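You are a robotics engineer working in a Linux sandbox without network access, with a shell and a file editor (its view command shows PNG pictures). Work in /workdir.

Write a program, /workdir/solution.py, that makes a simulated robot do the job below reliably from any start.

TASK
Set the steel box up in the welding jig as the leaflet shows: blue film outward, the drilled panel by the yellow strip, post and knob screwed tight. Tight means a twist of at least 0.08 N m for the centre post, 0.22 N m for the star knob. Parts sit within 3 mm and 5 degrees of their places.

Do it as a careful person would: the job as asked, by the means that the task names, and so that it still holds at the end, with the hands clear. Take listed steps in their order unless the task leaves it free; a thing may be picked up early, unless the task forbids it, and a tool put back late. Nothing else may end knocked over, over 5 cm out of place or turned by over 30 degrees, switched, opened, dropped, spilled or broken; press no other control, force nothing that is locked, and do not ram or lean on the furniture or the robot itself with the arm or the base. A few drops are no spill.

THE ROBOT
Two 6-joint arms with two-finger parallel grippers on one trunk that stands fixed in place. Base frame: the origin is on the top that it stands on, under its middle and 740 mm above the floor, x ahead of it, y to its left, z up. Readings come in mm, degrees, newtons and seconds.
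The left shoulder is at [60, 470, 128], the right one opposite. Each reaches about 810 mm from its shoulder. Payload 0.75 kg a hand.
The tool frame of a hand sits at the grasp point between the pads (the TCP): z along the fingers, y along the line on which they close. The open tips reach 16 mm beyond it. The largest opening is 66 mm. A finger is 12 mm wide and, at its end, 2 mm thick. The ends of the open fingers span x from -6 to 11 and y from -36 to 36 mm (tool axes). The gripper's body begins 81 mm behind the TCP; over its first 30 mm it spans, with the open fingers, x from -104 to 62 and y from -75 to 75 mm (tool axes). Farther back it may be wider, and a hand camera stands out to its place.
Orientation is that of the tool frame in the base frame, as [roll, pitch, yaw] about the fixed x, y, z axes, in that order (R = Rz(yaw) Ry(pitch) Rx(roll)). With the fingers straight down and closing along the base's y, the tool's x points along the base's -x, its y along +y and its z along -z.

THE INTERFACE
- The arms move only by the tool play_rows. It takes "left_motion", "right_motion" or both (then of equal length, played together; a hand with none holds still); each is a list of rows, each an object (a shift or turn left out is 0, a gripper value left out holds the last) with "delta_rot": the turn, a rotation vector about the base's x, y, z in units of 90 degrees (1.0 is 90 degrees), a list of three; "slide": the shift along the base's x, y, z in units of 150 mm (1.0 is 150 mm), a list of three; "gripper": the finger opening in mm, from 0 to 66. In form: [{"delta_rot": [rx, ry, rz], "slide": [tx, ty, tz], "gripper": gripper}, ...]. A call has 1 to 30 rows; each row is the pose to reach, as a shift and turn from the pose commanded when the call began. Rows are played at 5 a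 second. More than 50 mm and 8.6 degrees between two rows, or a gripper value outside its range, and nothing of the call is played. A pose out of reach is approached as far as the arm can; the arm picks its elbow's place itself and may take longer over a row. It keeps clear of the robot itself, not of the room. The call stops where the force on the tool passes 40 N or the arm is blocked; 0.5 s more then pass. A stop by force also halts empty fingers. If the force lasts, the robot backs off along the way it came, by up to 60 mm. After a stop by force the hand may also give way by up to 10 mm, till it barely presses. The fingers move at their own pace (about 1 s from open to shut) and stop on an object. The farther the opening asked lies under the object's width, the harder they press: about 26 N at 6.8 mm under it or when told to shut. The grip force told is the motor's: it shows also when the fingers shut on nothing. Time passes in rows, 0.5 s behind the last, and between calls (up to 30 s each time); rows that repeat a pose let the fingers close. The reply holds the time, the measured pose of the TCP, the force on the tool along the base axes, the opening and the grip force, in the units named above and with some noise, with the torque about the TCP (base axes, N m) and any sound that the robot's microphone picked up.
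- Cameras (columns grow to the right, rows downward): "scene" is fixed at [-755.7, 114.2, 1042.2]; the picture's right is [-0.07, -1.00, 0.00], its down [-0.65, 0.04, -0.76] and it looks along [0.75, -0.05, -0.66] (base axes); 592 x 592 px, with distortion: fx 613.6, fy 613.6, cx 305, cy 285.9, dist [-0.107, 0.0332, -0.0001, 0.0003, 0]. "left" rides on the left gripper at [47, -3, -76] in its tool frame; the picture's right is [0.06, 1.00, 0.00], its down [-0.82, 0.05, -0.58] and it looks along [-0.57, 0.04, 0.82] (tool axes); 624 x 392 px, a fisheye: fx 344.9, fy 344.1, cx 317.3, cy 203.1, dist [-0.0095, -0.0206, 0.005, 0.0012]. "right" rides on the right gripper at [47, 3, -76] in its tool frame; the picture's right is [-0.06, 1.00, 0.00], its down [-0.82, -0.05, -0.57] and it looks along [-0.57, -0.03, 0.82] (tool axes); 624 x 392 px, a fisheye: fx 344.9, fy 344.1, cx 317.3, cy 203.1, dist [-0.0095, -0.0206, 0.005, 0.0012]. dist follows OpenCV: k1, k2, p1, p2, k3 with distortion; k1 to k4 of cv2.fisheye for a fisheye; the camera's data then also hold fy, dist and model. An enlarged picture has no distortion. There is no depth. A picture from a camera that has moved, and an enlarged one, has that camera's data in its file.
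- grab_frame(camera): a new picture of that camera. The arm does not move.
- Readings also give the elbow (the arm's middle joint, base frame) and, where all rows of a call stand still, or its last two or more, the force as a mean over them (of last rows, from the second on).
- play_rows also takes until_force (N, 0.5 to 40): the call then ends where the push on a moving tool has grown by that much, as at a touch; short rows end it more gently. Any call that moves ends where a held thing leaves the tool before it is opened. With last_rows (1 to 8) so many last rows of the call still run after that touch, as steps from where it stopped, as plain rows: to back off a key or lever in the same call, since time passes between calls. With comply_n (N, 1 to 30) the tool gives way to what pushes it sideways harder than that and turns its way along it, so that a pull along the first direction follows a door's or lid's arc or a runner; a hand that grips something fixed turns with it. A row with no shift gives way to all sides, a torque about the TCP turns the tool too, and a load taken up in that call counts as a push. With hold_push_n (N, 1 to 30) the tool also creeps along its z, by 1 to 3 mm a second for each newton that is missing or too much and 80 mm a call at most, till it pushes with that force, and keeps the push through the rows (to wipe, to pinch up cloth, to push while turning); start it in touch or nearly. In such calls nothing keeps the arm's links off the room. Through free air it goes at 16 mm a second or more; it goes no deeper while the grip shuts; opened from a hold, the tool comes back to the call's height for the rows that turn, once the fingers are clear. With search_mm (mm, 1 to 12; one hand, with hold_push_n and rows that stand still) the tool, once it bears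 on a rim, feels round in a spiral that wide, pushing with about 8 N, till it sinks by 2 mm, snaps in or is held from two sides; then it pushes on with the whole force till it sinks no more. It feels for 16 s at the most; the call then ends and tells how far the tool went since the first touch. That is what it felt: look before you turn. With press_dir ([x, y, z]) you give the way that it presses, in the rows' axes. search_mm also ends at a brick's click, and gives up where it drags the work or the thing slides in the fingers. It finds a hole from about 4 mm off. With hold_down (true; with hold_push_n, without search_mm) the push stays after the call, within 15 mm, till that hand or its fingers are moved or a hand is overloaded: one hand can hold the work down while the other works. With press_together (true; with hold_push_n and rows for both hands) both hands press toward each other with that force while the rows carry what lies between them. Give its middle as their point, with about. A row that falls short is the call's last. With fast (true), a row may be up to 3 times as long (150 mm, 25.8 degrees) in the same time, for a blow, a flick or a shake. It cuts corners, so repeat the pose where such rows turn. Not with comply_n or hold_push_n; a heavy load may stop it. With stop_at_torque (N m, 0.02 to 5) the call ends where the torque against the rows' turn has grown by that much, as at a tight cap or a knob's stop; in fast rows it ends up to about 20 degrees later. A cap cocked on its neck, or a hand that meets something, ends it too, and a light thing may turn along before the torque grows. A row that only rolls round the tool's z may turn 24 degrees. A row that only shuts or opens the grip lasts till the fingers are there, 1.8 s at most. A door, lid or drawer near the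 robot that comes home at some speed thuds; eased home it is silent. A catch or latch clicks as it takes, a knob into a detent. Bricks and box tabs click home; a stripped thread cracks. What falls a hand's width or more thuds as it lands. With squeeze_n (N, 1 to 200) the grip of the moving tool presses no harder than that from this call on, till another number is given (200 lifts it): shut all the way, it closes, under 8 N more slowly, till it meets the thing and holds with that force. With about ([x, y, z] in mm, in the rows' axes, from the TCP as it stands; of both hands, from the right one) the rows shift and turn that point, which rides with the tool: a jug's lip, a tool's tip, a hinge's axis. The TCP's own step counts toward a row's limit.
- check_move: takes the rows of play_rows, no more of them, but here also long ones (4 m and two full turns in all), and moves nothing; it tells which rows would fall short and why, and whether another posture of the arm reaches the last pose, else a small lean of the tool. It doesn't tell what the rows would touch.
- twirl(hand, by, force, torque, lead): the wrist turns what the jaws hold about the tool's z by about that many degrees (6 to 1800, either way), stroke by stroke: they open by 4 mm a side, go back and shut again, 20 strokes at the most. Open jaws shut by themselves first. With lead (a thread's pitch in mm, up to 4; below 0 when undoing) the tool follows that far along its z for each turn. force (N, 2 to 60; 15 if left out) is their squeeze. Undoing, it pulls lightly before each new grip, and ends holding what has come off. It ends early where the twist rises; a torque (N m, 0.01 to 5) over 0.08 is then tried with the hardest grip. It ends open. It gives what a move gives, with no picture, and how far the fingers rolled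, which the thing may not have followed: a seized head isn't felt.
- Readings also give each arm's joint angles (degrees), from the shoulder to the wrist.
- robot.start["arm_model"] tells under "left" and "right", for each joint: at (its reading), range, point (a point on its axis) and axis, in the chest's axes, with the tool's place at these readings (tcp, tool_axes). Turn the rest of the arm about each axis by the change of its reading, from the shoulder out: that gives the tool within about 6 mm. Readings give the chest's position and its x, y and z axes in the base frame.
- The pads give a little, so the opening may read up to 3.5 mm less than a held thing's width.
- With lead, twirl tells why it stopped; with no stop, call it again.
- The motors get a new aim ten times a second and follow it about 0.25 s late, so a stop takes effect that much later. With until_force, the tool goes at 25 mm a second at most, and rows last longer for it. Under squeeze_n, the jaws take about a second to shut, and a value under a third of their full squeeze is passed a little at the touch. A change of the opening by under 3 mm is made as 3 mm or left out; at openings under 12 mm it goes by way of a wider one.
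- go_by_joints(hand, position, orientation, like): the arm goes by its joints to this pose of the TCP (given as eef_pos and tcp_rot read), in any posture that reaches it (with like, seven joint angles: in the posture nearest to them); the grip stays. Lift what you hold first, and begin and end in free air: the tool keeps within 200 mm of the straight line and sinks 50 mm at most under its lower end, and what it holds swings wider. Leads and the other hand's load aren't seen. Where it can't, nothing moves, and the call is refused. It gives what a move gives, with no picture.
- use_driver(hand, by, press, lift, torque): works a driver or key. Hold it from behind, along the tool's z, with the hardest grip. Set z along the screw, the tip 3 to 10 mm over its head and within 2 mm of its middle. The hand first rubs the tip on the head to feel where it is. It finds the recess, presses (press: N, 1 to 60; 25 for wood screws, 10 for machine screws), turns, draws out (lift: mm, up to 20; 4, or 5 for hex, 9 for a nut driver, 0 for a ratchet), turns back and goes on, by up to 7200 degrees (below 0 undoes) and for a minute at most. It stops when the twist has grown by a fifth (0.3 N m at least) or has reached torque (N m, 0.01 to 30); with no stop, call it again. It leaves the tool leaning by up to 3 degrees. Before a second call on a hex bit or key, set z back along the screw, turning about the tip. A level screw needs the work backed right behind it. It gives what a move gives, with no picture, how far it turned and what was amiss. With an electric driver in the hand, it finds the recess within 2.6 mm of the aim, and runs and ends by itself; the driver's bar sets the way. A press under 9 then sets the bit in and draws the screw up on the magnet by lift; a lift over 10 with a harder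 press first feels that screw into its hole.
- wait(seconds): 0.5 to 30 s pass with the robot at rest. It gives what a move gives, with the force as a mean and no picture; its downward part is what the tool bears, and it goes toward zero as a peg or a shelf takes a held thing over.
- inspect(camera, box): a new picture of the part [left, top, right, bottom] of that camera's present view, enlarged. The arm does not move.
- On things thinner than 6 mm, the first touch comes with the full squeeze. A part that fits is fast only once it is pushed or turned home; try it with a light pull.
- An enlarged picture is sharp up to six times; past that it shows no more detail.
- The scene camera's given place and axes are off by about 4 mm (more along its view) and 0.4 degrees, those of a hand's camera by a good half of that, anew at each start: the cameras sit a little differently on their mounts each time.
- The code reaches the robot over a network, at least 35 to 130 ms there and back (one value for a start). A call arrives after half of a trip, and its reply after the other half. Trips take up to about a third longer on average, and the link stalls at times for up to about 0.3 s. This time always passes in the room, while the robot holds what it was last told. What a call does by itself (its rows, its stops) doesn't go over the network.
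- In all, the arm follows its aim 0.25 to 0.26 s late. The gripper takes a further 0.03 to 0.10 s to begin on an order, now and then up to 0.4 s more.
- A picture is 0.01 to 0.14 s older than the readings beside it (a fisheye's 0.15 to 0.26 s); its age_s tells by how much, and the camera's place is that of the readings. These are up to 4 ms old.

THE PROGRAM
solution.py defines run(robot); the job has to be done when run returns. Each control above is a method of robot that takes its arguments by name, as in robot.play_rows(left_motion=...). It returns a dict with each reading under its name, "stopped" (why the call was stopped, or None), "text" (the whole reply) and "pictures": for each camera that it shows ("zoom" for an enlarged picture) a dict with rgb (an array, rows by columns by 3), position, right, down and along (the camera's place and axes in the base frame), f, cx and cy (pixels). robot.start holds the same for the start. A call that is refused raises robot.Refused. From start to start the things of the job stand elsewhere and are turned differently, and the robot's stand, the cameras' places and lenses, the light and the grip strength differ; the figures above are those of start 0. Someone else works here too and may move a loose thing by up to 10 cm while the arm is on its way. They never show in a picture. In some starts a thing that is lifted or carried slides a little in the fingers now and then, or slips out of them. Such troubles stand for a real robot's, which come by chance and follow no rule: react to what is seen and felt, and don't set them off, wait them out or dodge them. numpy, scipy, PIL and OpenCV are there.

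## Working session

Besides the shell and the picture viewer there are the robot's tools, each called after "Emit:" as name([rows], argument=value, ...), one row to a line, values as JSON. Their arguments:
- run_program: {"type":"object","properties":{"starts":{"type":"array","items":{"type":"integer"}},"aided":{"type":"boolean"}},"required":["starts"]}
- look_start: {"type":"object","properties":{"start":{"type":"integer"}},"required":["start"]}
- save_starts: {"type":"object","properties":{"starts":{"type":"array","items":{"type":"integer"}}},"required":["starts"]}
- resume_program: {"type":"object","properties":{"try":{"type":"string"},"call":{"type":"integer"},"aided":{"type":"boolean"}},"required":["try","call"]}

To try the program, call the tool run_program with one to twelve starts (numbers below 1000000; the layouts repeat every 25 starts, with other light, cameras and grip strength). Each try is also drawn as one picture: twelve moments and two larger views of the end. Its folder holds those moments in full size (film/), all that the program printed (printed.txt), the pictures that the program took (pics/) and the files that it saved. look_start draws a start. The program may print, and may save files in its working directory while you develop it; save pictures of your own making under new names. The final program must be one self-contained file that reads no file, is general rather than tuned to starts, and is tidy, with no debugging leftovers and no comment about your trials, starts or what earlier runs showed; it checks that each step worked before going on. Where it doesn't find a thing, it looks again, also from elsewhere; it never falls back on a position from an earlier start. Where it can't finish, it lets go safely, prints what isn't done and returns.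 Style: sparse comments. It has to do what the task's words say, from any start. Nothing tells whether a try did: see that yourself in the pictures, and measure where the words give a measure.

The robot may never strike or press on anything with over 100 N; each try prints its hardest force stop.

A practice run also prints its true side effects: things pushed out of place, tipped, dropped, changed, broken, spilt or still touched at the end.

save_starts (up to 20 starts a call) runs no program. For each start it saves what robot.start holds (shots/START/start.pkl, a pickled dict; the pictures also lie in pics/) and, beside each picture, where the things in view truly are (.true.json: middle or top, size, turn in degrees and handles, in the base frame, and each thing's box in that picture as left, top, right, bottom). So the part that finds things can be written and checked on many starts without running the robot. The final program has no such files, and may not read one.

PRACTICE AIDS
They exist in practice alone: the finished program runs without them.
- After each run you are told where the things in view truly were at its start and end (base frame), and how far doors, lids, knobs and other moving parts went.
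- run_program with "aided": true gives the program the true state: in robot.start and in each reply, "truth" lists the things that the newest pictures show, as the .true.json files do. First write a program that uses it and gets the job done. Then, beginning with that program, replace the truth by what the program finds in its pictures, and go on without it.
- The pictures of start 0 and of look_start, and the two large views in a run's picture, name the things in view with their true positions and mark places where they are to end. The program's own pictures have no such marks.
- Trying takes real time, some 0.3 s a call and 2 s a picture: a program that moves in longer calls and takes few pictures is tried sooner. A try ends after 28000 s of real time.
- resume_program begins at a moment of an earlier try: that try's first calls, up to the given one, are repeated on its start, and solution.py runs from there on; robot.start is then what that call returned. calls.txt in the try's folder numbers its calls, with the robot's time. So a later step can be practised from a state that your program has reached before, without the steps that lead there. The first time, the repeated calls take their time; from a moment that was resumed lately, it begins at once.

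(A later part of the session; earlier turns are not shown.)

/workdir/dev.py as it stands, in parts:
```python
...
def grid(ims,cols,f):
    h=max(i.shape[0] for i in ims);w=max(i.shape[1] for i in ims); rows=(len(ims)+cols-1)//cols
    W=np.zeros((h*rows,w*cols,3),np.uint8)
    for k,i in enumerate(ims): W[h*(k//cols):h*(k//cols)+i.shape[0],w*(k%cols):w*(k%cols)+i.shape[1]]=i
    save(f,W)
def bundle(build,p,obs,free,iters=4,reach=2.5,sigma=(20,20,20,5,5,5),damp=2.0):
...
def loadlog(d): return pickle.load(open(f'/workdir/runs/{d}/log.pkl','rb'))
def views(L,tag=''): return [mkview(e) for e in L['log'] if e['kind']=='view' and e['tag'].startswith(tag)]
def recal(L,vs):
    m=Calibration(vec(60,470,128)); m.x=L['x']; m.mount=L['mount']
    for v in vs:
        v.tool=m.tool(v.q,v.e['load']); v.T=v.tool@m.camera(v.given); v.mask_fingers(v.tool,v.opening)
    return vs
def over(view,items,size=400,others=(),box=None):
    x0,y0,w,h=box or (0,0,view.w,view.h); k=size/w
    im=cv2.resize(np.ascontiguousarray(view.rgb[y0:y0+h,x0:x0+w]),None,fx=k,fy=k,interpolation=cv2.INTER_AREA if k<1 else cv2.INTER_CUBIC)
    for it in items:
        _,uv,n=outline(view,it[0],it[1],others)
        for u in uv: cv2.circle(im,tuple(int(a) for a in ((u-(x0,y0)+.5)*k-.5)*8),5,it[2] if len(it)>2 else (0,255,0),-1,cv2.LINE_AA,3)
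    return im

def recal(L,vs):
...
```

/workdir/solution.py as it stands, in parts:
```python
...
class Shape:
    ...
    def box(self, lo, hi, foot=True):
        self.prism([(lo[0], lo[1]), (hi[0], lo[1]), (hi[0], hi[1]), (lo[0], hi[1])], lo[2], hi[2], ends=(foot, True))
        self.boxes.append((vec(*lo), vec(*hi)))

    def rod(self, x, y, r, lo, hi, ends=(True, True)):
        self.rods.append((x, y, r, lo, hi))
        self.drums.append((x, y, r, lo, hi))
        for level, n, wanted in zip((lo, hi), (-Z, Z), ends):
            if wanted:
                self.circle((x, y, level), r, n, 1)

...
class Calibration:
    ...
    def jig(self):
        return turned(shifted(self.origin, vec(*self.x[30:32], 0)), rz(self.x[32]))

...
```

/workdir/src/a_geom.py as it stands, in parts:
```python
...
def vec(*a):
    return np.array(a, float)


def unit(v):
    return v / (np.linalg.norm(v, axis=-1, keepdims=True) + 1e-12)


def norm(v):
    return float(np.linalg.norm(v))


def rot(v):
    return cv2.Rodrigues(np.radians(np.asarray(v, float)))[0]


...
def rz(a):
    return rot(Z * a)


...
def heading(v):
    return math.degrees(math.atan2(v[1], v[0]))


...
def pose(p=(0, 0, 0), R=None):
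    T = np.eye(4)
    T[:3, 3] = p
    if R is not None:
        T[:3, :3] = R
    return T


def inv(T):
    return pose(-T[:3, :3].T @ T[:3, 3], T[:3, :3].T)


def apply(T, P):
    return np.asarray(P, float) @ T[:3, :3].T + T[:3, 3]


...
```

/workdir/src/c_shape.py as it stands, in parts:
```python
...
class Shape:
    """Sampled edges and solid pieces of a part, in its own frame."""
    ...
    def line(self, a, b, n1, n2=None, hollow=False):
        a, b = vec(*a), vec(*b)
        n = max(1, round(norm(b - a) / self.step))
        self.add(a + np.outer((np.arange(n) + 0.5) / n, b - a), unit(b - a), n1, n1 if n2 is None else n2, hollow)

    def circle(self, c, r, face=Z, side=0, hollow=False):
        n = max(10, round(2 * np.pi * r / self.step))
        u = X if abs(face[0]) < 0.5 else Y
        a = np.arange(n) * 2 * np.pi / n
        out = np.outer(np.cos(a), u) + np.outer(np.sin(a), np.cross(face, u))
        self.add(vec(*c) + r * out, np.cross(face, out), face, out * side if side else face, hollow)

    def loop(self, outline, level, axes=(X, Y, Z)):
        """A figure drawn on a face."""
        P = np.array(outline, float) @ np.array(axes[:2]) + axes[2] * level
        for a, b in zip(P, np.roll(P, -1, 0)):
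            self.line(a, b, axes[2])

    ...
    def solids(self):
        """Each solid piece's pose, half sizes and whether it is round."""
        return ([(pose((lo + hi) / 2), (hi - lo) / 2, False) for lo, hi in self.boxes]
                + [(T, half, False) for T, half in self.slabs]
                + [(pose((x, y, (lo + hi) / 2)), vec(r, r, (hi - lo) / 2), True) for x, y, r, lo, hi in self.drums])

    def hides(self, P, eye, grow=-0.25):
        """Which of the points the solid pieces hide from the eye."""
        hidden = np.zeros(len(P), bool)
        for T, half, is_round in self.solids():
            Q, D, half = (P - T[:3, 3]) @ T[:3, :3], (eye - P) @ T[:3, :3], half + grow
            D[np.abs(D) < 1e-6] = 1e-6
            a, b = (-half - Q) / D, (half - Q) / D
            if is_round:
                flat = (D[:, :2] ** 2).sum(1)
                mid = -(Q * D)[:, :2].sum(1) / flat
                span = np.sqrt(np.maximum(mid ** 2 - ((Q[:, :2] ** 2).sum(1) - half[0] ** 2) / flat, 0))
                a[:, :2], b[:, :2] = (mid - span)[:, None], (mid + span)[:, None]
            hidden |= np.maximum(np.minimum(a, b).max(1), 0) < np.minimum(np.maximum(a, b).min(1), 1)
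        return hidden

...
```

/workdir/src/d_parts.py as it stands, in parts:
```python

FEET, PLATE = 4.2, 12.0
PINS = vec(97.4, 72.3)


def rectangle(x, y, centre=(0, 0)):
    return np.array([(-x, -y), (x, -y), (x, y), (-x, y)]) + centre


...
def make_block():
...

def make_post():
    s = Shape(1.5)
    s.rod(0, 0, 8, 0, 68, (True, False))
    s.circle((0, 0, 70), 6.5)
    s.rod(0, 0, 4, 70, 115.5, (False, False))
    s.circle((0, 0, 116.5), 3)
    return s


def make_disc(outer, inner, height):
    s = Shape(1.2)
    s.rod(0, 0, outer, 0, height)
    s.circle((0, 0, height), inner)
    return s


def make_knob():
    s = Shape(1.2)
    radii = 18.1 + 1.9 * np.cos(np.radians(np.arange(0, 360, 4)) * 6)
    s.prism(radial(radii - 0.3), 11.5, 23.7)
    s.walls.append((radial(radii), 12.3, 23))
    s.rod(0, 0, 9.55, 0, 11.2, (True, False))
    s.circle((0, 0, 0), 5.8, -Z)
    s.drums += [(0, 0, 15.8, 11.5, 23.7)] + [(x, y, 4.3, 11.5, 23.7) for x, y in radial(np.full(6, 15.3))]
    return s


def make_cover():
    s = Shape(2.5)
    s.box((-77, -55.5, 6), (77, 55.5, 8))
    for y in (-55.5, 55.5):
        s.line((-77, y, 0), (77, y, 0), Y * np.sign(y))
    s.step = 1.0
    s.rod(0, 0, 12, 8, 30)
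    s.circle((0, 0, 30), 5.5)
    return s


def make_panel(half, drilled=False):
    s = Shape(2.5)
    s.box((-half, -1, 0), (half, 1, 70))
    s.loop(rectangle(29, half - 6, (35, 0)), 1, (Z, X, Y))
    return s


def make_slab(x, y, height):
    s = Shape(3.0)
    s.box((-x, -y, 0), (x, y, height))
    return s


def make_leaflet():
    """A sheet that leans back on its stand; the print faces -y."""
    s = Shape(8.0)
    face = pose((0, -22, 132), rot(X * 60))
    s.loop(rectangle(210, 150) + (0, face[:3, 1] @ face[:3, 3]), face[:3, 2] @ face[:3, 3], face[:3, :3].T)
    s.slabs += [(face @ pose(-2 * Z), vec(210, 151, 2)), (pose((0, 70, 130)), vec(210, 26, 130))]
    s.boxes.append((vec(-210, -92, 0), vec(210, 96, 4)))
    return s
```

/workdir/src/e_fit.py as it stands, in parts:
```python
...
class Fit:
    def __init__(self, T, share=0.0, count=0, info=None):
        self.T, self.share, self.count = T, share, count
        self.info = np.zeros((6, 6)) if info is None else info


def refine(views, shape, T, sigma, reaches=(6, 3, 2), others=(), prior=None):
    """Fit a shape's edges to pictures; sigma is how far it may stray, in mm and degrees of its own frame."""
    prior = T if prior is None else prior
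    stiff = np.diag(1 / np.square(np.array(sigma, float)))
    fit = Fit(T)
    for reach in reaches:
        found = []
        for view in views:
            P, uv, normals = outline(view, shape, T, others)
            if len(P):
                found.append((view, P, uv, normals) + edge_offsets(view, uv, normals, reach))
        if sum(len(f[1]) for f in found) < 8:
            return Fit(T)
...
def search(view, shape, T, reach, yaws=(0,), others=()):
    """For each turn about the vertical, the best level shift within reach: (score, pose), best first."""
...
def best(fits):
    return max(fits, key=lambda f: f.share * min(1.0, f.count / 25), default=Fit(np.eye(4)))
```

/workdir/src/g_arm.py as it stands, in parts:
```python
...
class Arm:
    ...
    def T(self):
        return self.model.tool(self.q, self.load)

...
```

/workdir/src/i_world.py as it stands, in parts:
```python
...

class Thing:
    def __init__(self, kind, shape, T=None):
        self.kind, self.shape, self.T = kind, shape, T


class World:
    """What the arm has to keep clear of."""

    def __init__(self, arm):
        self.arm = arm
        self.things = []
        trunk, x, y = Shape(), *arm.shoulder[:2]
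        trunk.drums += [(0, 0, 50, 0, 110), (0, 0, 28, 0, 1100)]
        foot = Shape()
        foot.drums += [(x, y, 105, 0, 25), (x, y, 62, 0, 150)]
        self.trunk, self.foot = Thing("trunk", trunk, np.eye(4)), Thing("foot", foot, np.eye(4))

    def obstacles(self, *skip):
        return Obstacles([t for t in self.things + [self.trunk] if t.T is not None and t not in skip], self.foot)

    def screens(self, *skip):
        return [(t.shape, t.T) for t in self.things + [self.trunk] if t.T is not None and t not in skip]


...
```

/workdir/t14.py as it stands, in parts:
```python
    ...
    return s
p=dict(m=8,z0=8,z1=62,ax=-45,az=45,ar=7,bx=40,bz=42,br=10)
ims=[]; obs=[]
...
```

View /tmp/a.png

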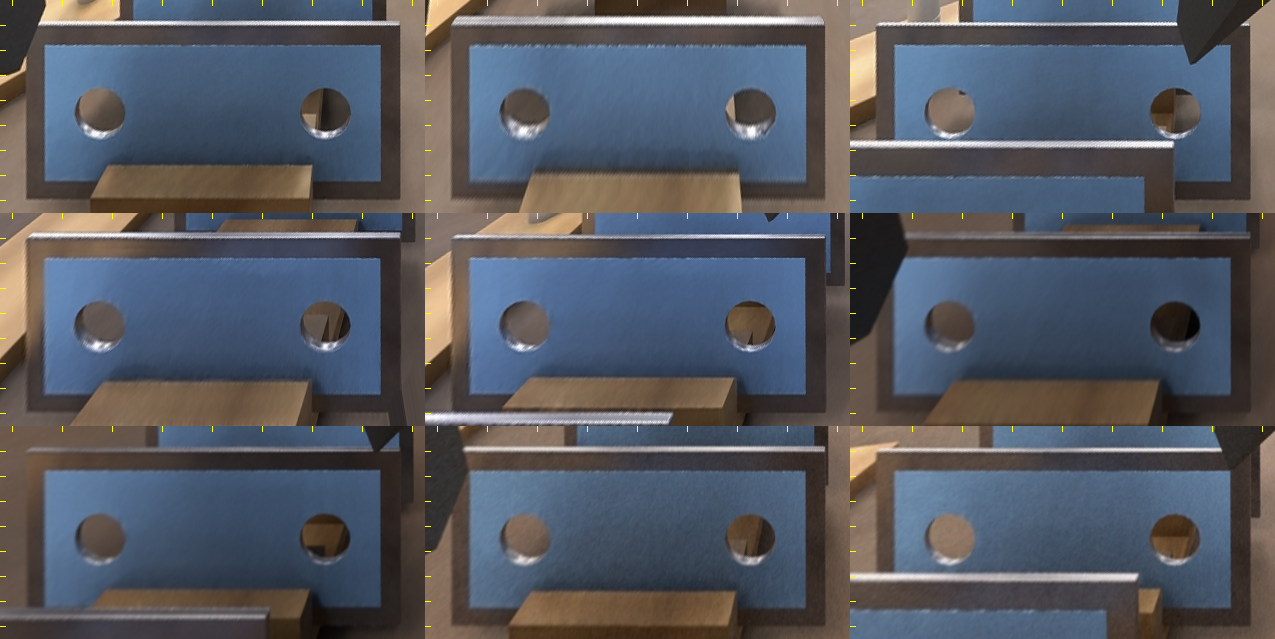

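```bash
cd /workdir && sed -i 's/p=dict(m=8,z0=8,z1=62,ax=-45,az=45,ar=7,bx=40,bz=42,br=10)/p=dict(m=8,z0=8,z1=62,ax=-45,az=35,ar=10,bx=45,bz=35,br=10)/' t14.py && python3 t14.py "{}" | tail -14 && cat > t15.py <<'E'
from dev import *
RUNS=('020_start0','020_start1','020_start16','010_start10')
def panel(half):
    s=Shape(2.5); s.box((-half,-1,0),(half,1,70)); return s
def rack(p):
    s=Shape(2.5); s.box((-90,-40,0),(90,40,p['b']))
    for x in (-69,-23,23,69):
        for k in (-1,1):
            a,b=sorted((x+k*p['g'],x+k*p['w'])); s.box((a,-40,p['b']),(b,40,p['h']),False)
    return s
p=dict(b=10,g=1.5,w=9,h=28); obs=[]
for d in RUNS:
    L=loadlog(d); tr=[t for t in L['truth'] if 'side panel' in t['name']]; rk=[t for t in L['truth'] if t['name']=='panel rack'][0]
    oth=[(panel(t['size'][0]/2),pose((*t['centre'][:2],10),rz(t['yaw']))) for t in tr]; T=pose((*rk['centre'][:2],0),rz(rk['yaw']))
    print([apply(inv(T),t['centre']).round(0).tolist() for t in tr],[t['name'][:5] for t in tr])
    for v in recal(L,views(L,'close short')+views(L,'close panel rack')):
        if v.h!=v.w: continue
        f=best(refine([v],rack(p),U,(5,5,1,.4,.4,2),(8,5,3,2),oth) for _,U in search(v,rack(p),T,16,(-1,0,1),oth)[:2])
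        D=f.T@inv(T); obs.append([v,f.T,[(s,D@U) for s,U in oth]])
p=bundle(rack,p,obs,list(p),4,reach=6,sigma=(9,9,1,.5,.5,2),damp=.3)
grid([over(o[0],[(rack(p),o[1])],420,o[2]) for o in obs[:6]],3,'/tmp/a.png')
E
python3 t15.py
```

```text
020_start0 0.99 392 [ 3.8  1.9  1.6 -0.2 -0.1 -0.1]
020_start0 0.99 418 [ 3.3  1.6  1.4 -0.1 -0.1 -0. ]
020_start0 0.98 325 [ 3.6  1.8  1.6 -0.2 -0.  -0.2]
020_start1 0.97 422 [ 2.3  3.8  1.8 -0.2  0.2 -0.2]
020_start1 0.97 415 [ 2.9  4.5  1.3 -0.1  0.1 -0.4]
020_start16 0.97 392 [-7.9  7.8  1.9 -0.2 -0.2 -0.9]
020_start16 0.9 356 [-8.5  7.7  1.7 -0.3  0.1 -1. ]
010_start10 0.98 385 [-9.9 -3.   1.5 -0.2 -0.1 -1.3]
010_start10 0.95 373 [-10.4  -3.1   1.    0.1   0.   -1.5]
0 0.97 {'m': 7.8, 'z0': 7.45, 'z1': 62.4, 'ax': -45.29, 'az': 34.87, 'ar': 9.98, 'bx': 45.0, 'bz': 34.94, 'br': 9.95}
1 0.97 {'m': 7.79, 'z0': 7.43, 'z1': 62.4, 'ax': -45.29, 'az': 34.86, 'ar': 9.99, 'bx': 45.01, 'bz': 34.95, 'br': 9.95}
2 0.972 {'m': 7.79, 'z0': 7.43, 'z1': 62.41, 'ax': -45.29, 'az': 34.86, 'ar': 9.99, 'bx': 45.01, 'bz': 34.94, 'br': 9.95}
3 0.972 {'m': 7.79, 'z0': 7.43, 'z1': 62.41, 'ax': -45.29, 'az': 34.85, 'ar': 9.99, 'bx': 45.01, 'bz': 34.94, 'br': 9.95}
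4 0.972 {'m': 7.79, 'z0': 7.43, 'z1': 62.4, 'ax': -45.29, 'az': 34.86, 'ar': 9.99, 'bx': 45.02, 'bz': 34.95, 'br': 9.95}
[[-23.0, -0.0, 45.0], [24.0, -0.0, 45.0], [-69.0, 0.0, 45.0], [69.0, -0.0, 45.0]] ['drill', 'short', 'long ', 'short']
[[-24.0, -1.0, 45.0], [23.0, 0.0, 45.0], [-70.0, 0.0, 45.0], [68.0, 0.0, 45.0]] ['drill', 'short', 'long ', 'short']
[[-24.0, -0.0, 45.0], [23.0, -0.0, 45.0], [-69.0, -0.0, 45.0], [69.0, 0.0, 45.0]] ['drill', 'short', 'long ', 'short']
[[-23.0, 1.0, 45.0], [23.0, 1.0, 45.0], [-69.0, 1.0, 45.0], [69.0, 0.0, 45.0]] ['drill', 'short', 'long ', 'short']
0 0.66 {'b': 9.95, 'g': 0.44, 'w': 8.98, 'h': 27.87}
1 0.66 {'b': 10.06, 'g': 0.44, 'w': 8.96, 'h': 27.82}
2 0.665 {'b': 10.19, 'g': 0.44, 'w': 8.94, 'h': 27.86}
3 0.668 {'b': 10.27, 'g': 0.44, 'w': 8.92, 'h': 27.93}
```

View /tmp/a.png

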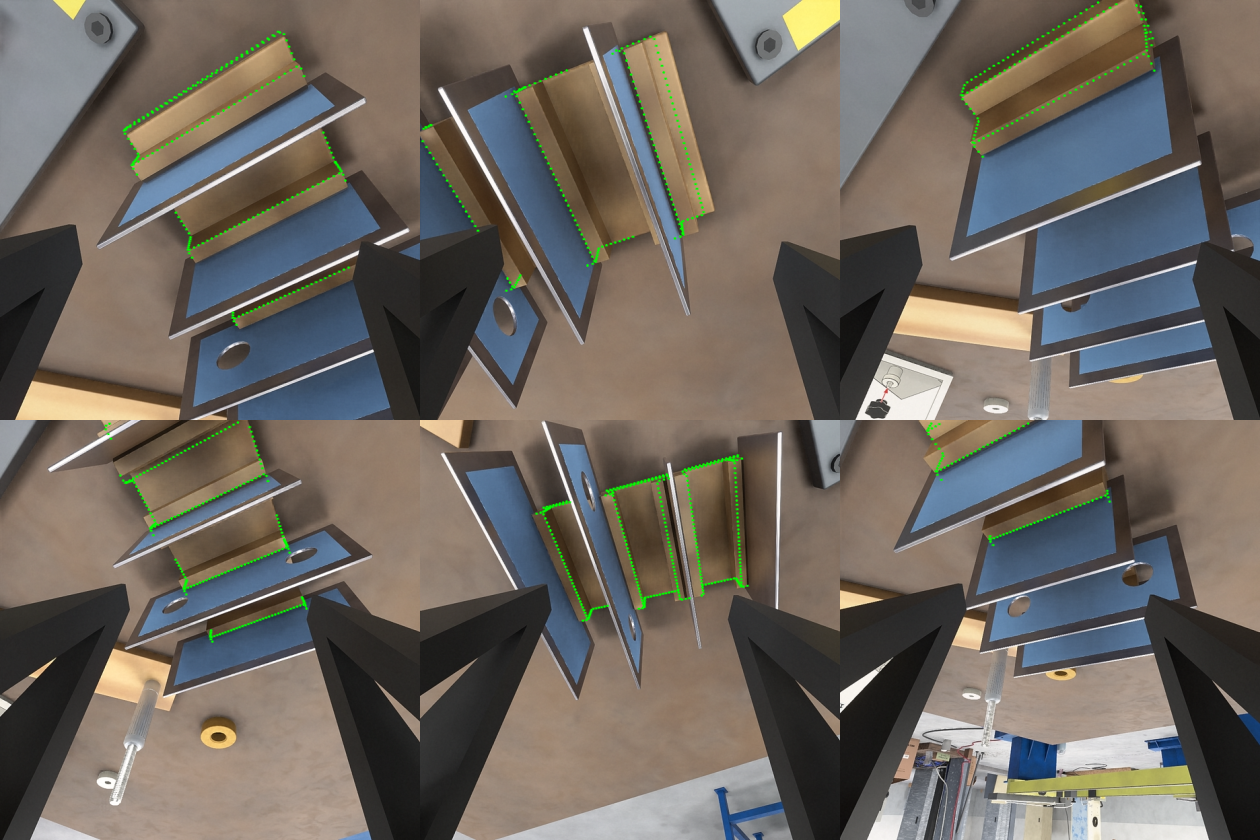

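```bash
cd /workdir && python3 - <<'E'
import re
s=open('src/d_parts.py').read()
a=s.index('def make_post'); b=s.index('def make_knob')
s=s[:a]+'''def make_post():
    s = Shape(1.5)
    s.rod(0, 0, 8, 0.5, 70.7, (True, False))
    s.circle((0, 0, 72.2), 6.4)
    s.rod(0, 0, 3.95, 72.2, 115.8, (False, True))
    s.circle((0, 0, 116.8), 2.9)
    return s


def make_disc(outer, mouth, height):
    s = Shape(1.2)
    s.rod(0, 0, outer, 0.65, height - 0.65)
    for level, face in ((0, -Z), (height, Z)):
        s.circle((0, 0, level), mouth, face)
    return s


'''+s[b:]
a=s.index('def make_cover'); b=s.index('def make_leaflet')
s=s[:a]+'''def make_cover():
    s = Shape(2.5)
    s.box((-77, -55.5, 6), (77, 55.5, 8.2))
    for side in (-1, 1):
        s.line((-77, side * 55.5, 0), (77, side * 55.5, 0), Y * side)
        s.boxes.append((vec(-77, side * 54.5 - 1, 0), vec(77, side * 54.5 + 1, 6)))
    s.step = 1.0
    s.rod(0, 0, 12, 8.2, 29.7)
    s.circle((0, 0, 30), 6.1)
    return s


def make_panel(half, drilled=False):
    """The blue film faces +y."""
    s = Shape(2.5)
    s.box((-half, -1, 0), (half, 1, 70))
    s.loop(rectangle(27.5, half - 7.7, (35, 0)), 1, (Z, X, Y))
    for x in (-45, 45) * drilled:
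        for side in (-1, 1):
            s.circle((x, side, 35), 10, Y * side)
    return s


def make_rack():
    s = Shape(3.0)
    s.box((-90, -40, 0), (90, 40, 10))
    for x in RACK_SLOTS:
        s.box((x - 9, -40, 10), (x + 9, 40, 28), foot=False)
    return s


def make_board():
    s = Shape(3.0)
    s.box((-100, -32, 0), (100, 32, 12))
    return s


'''+s[b:]
s=s.replace('PINS = vec(97.4, 72.3)\n','PINS = vec(97.4, 72.3)\nRACK_SLOTS = (-69, -23, 23, 69)\n')
open('src/d_parts.py','w').write(s)
E
cat tab.py | head -20; cat > t16.py <<'E'
from dev import *
def truth(s):
    out={}
    for f in glob.glob(f'shots/{s}/pics/*.true.json'):
        d=json.load(open(f)); 
        if isinstance(d,dict): d=[v for v in d.values() if isinstance(v,list) and v and isinstance(v[0],dict)][0]
        for t in d: out[(t['name'],tuple(t['centre']))]=t
    return list(out.values())
if __name__=='__main__':
  for s in range(20):
    tr=truth(s); o=f'{s:2d}'
    for n in ('top cover','slotted block','centre post','purge ring','thrust washer','star knob'):
        o+=' |'+n.split()[-1][:2]
        for t in sorted((t for t in tr if t['name']==n),key=lambda t:heading(vec(*t['centre'])-(60,470,0)))[:2]:
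            p=vec(*t['centre'])-(60,470,0); o+=' %d@%d'%(norm(p[:2]),heading(p))
    print(o)
E
python3 t16.py
```

```text
import json,pickle,numpy as np,glob
for s in range(20):
    st=pickle.load(open(f'shots/{s}/start.pkl','rb'))
    T={}
    for c in('scene','left','right'):
        for t in json.load(open(f'shots/{s}/pics/000_{c}.true.json'))['things']:
            T[(t['name'],tuple(t['centre']))]=t
    print('==',s,'L',st['left_eef_pos'],st['left_tcp_rot'],'R',st['right_eef_pos'],'cam',st['pictures']['scene']['position'],st['pictures']['scene']['f'],st['pictures']['scene']['rgb'].shape, st['arm_model']['left']['point'][0],st['chest position'])
    print('  ', '; '.join(f"{t['name'][:7]} {int(t['centre'][0])},{int(t['centre'][1])},{int(t['centre'][2])} y{int(t['yaw'])}"+(f" T{t['tilt']}" if t['tilt'] else '') for k,t in sorted(T.items())))
 0 |co 558@-80 |bl 356@-84 435@-69 |po 526@-5 |ri 599@2 |wa 728@-9 |kn 540@-30
 1 |co 532@-68 |bl 416@-86 338@-67 |po 636@0 |ri 622@-12 |wa 677@17 |kn 489@-12
 2 |co 640@-81 |bl 336@-75 505@-67 |po 585@-10 |ri 564@-17 |wa 646@0 |kn 532@-30
 3 |co 635@-91 |bl 302@-92 486@-84 |po 609@-15 |ri 563@7 |wa 504@-38 |kn 501@-31
 4 |co 612@-73 |bl 204@-81 369@-78 |po 564@2 |ri 519@-36 |wa 669@-14 |kn 525@-22
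 5 |co 620@-75 |bl 338@-103 381@-81 |po 558@-4 |ri 462@-15 |wa 615@0 |kn 639@-16
 6 |co 670@-83 |bl 246@-104 406@-89 |po 575@-11 |ri 678@-7 |wa 437@10 |kn 475@-34
 7 |co 642@-76 |bl 288@-102 356@-79 |po 570@-4 |ri 411@-12 |wa 626@2 |kn 632@-17
 8 |co 572@-83 |bl 390@-86 252@-83 |po 564@0 |ri 503@-38 |wa 578@17 |kn 425@-13
 9 |co 624@-79 |bl 478@-84 330@-77 |po 657@-1 |ri 515@-31 |wa 694@-12 |kn 505@-20
10 |co 650@-82 |bl 260@-88 406@-85 |po 569@-5 |ri 664@-13 |wa 481@16 |kn 432@-17
11 |co 670@-77 |bl 264@-85 412@-76 |po 618@0 |ri 696@4 |wa 722@-14 |kn 453@-21
12 |co 670@-75 |bl 181@-81 347@-77 |po 624@-1 |ri 435@-20 |wa 368@-11 |kn 456@-5
13 |co 645@-80 |bl 456@-84 526@-71 |po 563@-2 |ri 615@3 |wa 525@-29 |kn 616@-18
14 |co 679@-74 |bl 294@-83 386@-83 |po 661@-1 |ri 489@-20 |wa 332@5 |kn 719@-14
15 |co 617@-75 |bl 330@-92 219@-84 |po 676@-4 |ri 683@1 |wa 504@-21 |kn 552@-25
16 |co 650@-80 |bl 233@-95 313@-80 |po 542@-2 |ri 494@-23 |wa 668@-3 |kn 428@-21
17 |co 675@-71 |bl 294@-83 459@-83 |po 597@-3 |ri 634@-18 |wa 759@-18 |kn 507@-26
18 |co 665@-78 |bl 323@-76 165@-72 |po 664@-3 |ri 630@-14 |wa 578@4 |kn 518@-19
19 |co 560@-79 |bl 207@-98 283@-86 |po 600@0 |ri 476@-20 |wa 659@-11 |kn 633@-19
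```

```bash
cd /workdir
cat > t17.py <<'E'
from dev import *
L=loadlog('020_start16'); vs=recal(L,views(L,'survey'))
grid([cv2.resize(v.rgb,(416,261),interpolation=cv2.INTER_AREA) for v in vs],3,'/tmp/a.png')
E
python3 t17.py
```

```text
(no output)
```

View /tmp/a.png

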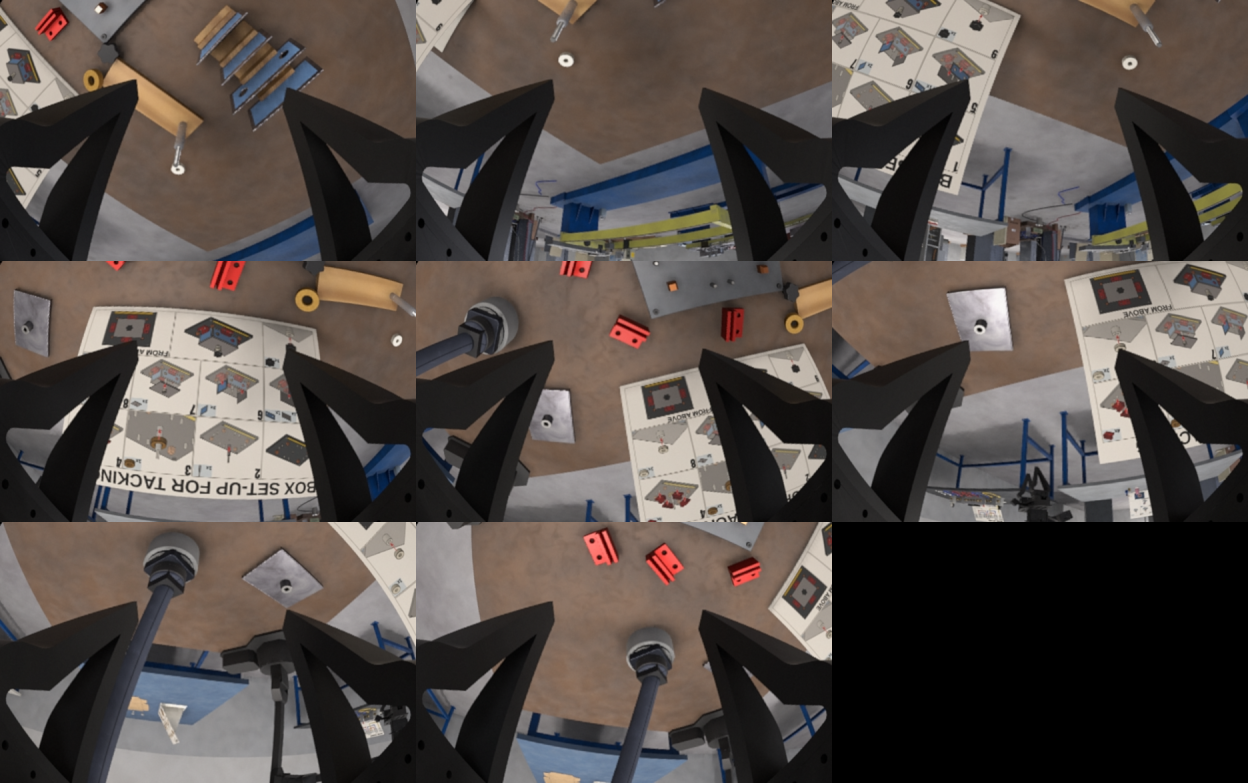

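```bash
cd /workdir && python3 - <<'E'
s=open('src/e_fit.py').read()
s=s.replace('''def refine(views, shape, T, sigma, reaches=(6, 3, 2), others=(), prior=None):
    """Fit a shape's edges to pictures; sigma is how far it may stray, in mm and degrees of its own frame."""
    prior = T if prior is None else prior
    stiff = np.diag(1 / np.square(np.array(sigma, float)))
''','''def refine(views, shape, T, sigma, reaches=(6, 3, 2), others=(), frame=None, prior=None):
    """Fit a shape's edges to pictures; sigma is how far it may stray, in mm and degrees of a frame on it."""
    prior = T if prior is None else prior
    F = np.eye(4) if frame is None else inv(prior) @ frame
    A = np.kron(np.eye(2), F[:3, :3].T)
    A[:3, 3:] = F[:3, :3].T @ np.radians(np.cross(np.eye(3), F[:3, 3])).T
    stiff = A.T @ np.diag(1 / np.square(np.array(sigma, float))) @ A
''')
s=s.replace('''        self.info = np.zeros((6, 6)) if info is None else info
''','''        self.info = np.zeros((6, 6)) if info is None else info
        self.score = count * (2 - 1 / share) if share else -1e6
''')
s=s.replace('''    return max(fits, key=lambda f: f.share * min(1.0, f.count / 25), default=Fit(np.eye(4)))''','''    return max(fits, key=lambda f: f.score, default=Fit(np.eye(4)))''')
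open('src/e_fit.py','w').write(s)

s=open('src/c_shape.py').read()
s=s.replace('''    def hides(self''','''    def skin(self, step):
        """Points on the faces of the solid pieces."""
        points = []
        for T, half, is_round in self.solids():
            grid = np.stack(np.meshgrid(*[np.linspace(-1, 1, 1 + math.ceil(2 * h / step)) for h in half]), -1)
            P = grid[np.abs(grid).max(-1) > 0.999]
            if is_round:
                P[:, :2] = unit(P[:, :2]) * np.abs(P[:, :2]).max(1, keepdims=True)
            points.append(apply(T, P * half))
        return np.vstack(points)

    def hides(self''')
open('src/c_shape.py','w').write(s)

s=open('src/i_world.py').read()
a=s.index('class Thing'); b=s.index('class World')
s=s[:a]+s[b:]
open('src/i_world.py','w').write(s)
E
cat > src/d_things.py <<'E'


class Thing:
    def __init__(self, name, shape, T=None):
        self.name, self.shape, self.T = name, shape, T
        self.skin = shape.skin(6.0)
        self.middle = (self.skin.min(0) + self.skin.max(0)) / 2
        self.radius = float(np.linalg.norm(self.skin - self.middle, axis=1).max())

    @property
    def centre(self):
        return apply(self.T, self.middle)

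    def lying(self, R, place, level=0.0):
        """The pose with these axes in which the thing touches a level, with its middle over a place."""
        return pose((*(place[:2] - (R @ self.middle)[:2]), level - (self.skin @ R[2]).min()), R)


class Grip:
    """The tool's pose in a part's frame, the width held, and how much less sure than others this hold is."""

    def __init__(self, G, width, cost):
        self.G, self.width, self.cost = G, width, cost


def grips_round(middle, across, width, depth, cost=0.0, flips=(1, -1)):
    """Holds from all directions square to a closing line, with the tips so far past its middle."""
    first = Z if abs(across[2]) < 0.5 else X
    for flip in flips:
        for turn in np.arange(0, 360, 7.5):
            z = rot(across * turn) @ first
            R = np.stack([np.cross(flip * across, z), flip * across, z], 1)
            yield Grip(pose(vec(*middle) - R @ (PAD, 0, TIPS - depth), R), width, cost)


class Part(Thing):
    """A loose piece: rests are the ways it can lie, with the turn after which each looks the same again."""

    def __init__(self, name, shape, colour, mass, grips, rests, spins=(0,)):
        super().__init__(name, shape)
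        self.colour, self.mass, self.grips, self.rests = colour, mass, list(grips), rests
        self.spins = [pose(R=rz(a)) for a in spins]
        self.round = len(spins) > 6
        self.mounted = False


ANY_WAY = range(0, 360, 15)
UPRIGHT, ON_SIDE, ON_END, OVERTURNED = np.eye(3), rot(X * 90), rot(Y * 90), rot(X * 180)


def new_post():
    grips = grips_round((0, 0, 56), Y, 16, 9, flips=(1,))
    return Part("centre post", make_post(), "steel", 0.13, grips, [(UPRIGHT, 1), (ON_END, 360)], ANY_WAY)


def new_disc(name, colour, mass, outer, mouth, height):
    grips = [g for rise in (0, 1, 2) for g in grips_round((0, 0, height / 2 + 1 + rise), Y, 2 * outer, 4, 0.3 * rise, (1,))]
    return Part(name, make_disc(outer, mouth, height), colour, mass, grips, [(UPRIGHT, 1)], ANY_WAY)


def new_block():
    grips = [*grips_round((0, -11.5, 19.5), Y, 18, 6), *grips_round((0, -11.5, 22), Y, 18, 6, 0.5),
             *grips_round((0, -6, 12), X, 56, 7, 1.5), *grips_round((0, -11.5, 17), X, 56, 7, 1.5)]
    rests = [UPRIGHT, ON_SIDE, ON_END, ON_END.T, OVERTURNED, rot(X * -142)]
    return Part("slotted block", make_block(), "red", 0.09, grips, [(R, 360) for R in rests])


def new_panel(name, half, drilled=False):
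    grips = [g for x in (0, -20, 20) for g in grips_round((x, 0, 63), Y, 2, 8, abs(x) / 20)]
    return Part(name, make_panel(half, drilled), "blue", half * 0.0022, grips, [(ON_SIDE, 180)])


def new_cover():
    grips = [g for a in ANY_WAY for rise in (0, 3) for g in grips_round((0, 0, 18.5 + rise), rz(a) @ Y, 24, 7, rise / 6, (1,))]
    return Part("cover", make_cover(), "grey", 0.36, grips, [(UPRIGHT, 180)], (0, 180))


def new_knob():
    grips = [*grips_round((0, 0, 17.5), X, 40, 6, flips=(1,)), *grips_round((0, 0, 17.5), Y, 33.5, 6, 1.0, (1,)),
             *grips_round((0, 0, 15), X, 40, 6, 1.0, (1,))]
    rests = [(UPRIGHT, 60), (OVERTURNED, 60), (rot(X * 55.5), 360), (ON_SIDE, 360)]
    return Part("star knob", make_knob(), "black", 0.04, grips, rests, range(0, 360, 60))
E
sed -i 's/^FEET, PLATE = 4.2, 12.0/FEET, PLATE = 4.2, 12.0\nTIPS, PAD = 16.0, 2.2/' src/d_parts.py
python3 - <<'E'
from dev import *
import time
t=time.time(); ps=[new_post(),new_disc('r','ochre',.1,21,10.45,14),new_block(),new_panel('p',75),new_cover(),new_knob()]; print(time.time()-t,[(len(p.skin),len(p.grips),p.radius) for p in ps])
k=ps[-1]
for ax in (X,Y):
  print([(a,round(-(np.vstack([k.shape.edges[:,:3]])@rot(ax*a)[2]).min()+ (rot(ax*a)@vec(0,0,15.5))[2],2)) for a in range(30,95,5)])
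b=ps[2]; E=b.shape.edges[:,:3]
print([(a,round(-(E@rot(X*a)[2]).min()+ (rot(X*a)@vec(0,-4.5,11))[2],1)) for a in range(-180,180,10)])
E
```

```text
0.11048579216003418 [(238, 48, 58.202426925343154), (184, 144, 21.939063334595126), (906, 384, 37.41991448413532), (676, 288, 82.77076778670111), (1394, 2304, 96.07170499163632), (416, 144, 22.90376606586418)]
[(30, np.float64(18.19)), (35, np.float64(18.16)), (40, np.float64(18.0)), (45, np.float64(17.7)), (50, np.float64(17.26)), (55, np.float64(16.73)), (60, np.float64(17.26)), (65, np.float64(17.66)), (70, np.float64(17.93)), (75, np.float64(18.06)), (80, np.float64(18.05)), (85, np.float64(17.9)), (90, np.float64(17.62))]
[(30, np.float64(18.2)), (35, np.float64(18.17)), (40, np.float64(18.01)), (45, np.float64(17.71)), (50, np.float64(17.58)), (55, np.float64(18.34)), (60, np.float64(18.97)), (65, np.float64(19.45)), (70, np.float64(19.78)), (75, np.float64(19.96)), (80, np.float64(19.99)), (85, np.float64(19.87)), (90, np.float64(19.59))]
[(-180, np.float64(17.0)), (-170, np.float64(17.1)), (-160, np.float64(16.6)), (-150, np.float64(15.7)), (-140, np.float64(15.3)), (-130, np.float64(18.5)), (-120, np.float64(21.2)), (-110, np.float64(23.2)), (-100, np.float64(24.4)), (-90, np.float64(25.0)), (-80, np.float64(26.5)), (-70, np.float64(27.3)), (-60, np.float64(27.2)), (-50, np.float64(26.2)), (-40, np.float64(24.5)), (-30, np.float64(22.0)), (-20, np.float64(18.9)), (-10, np.float64(15.2)), (0, np.float64(11.0)), (10, np.float64(13.6)), (20, np.float64(15.8)), (30, np.float64(17.5)), (40, np.float64(18.7)), (50, np.float64(19.3)), (60, np.float64(19.4)), (70, np.float64(18.8)), (80, np.float64(17.7)), (90, np.float64(16.0)), (100, np.float64(18.7)), (110, np.float64(20.8)), (120, np.float64(22.4)), (130, np.float64(23.2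)), (140, np.float64(23.3)), (150, np.float64(22.7)), (160, np.float64(21.4)), (170, np.float64(19.5))]
```

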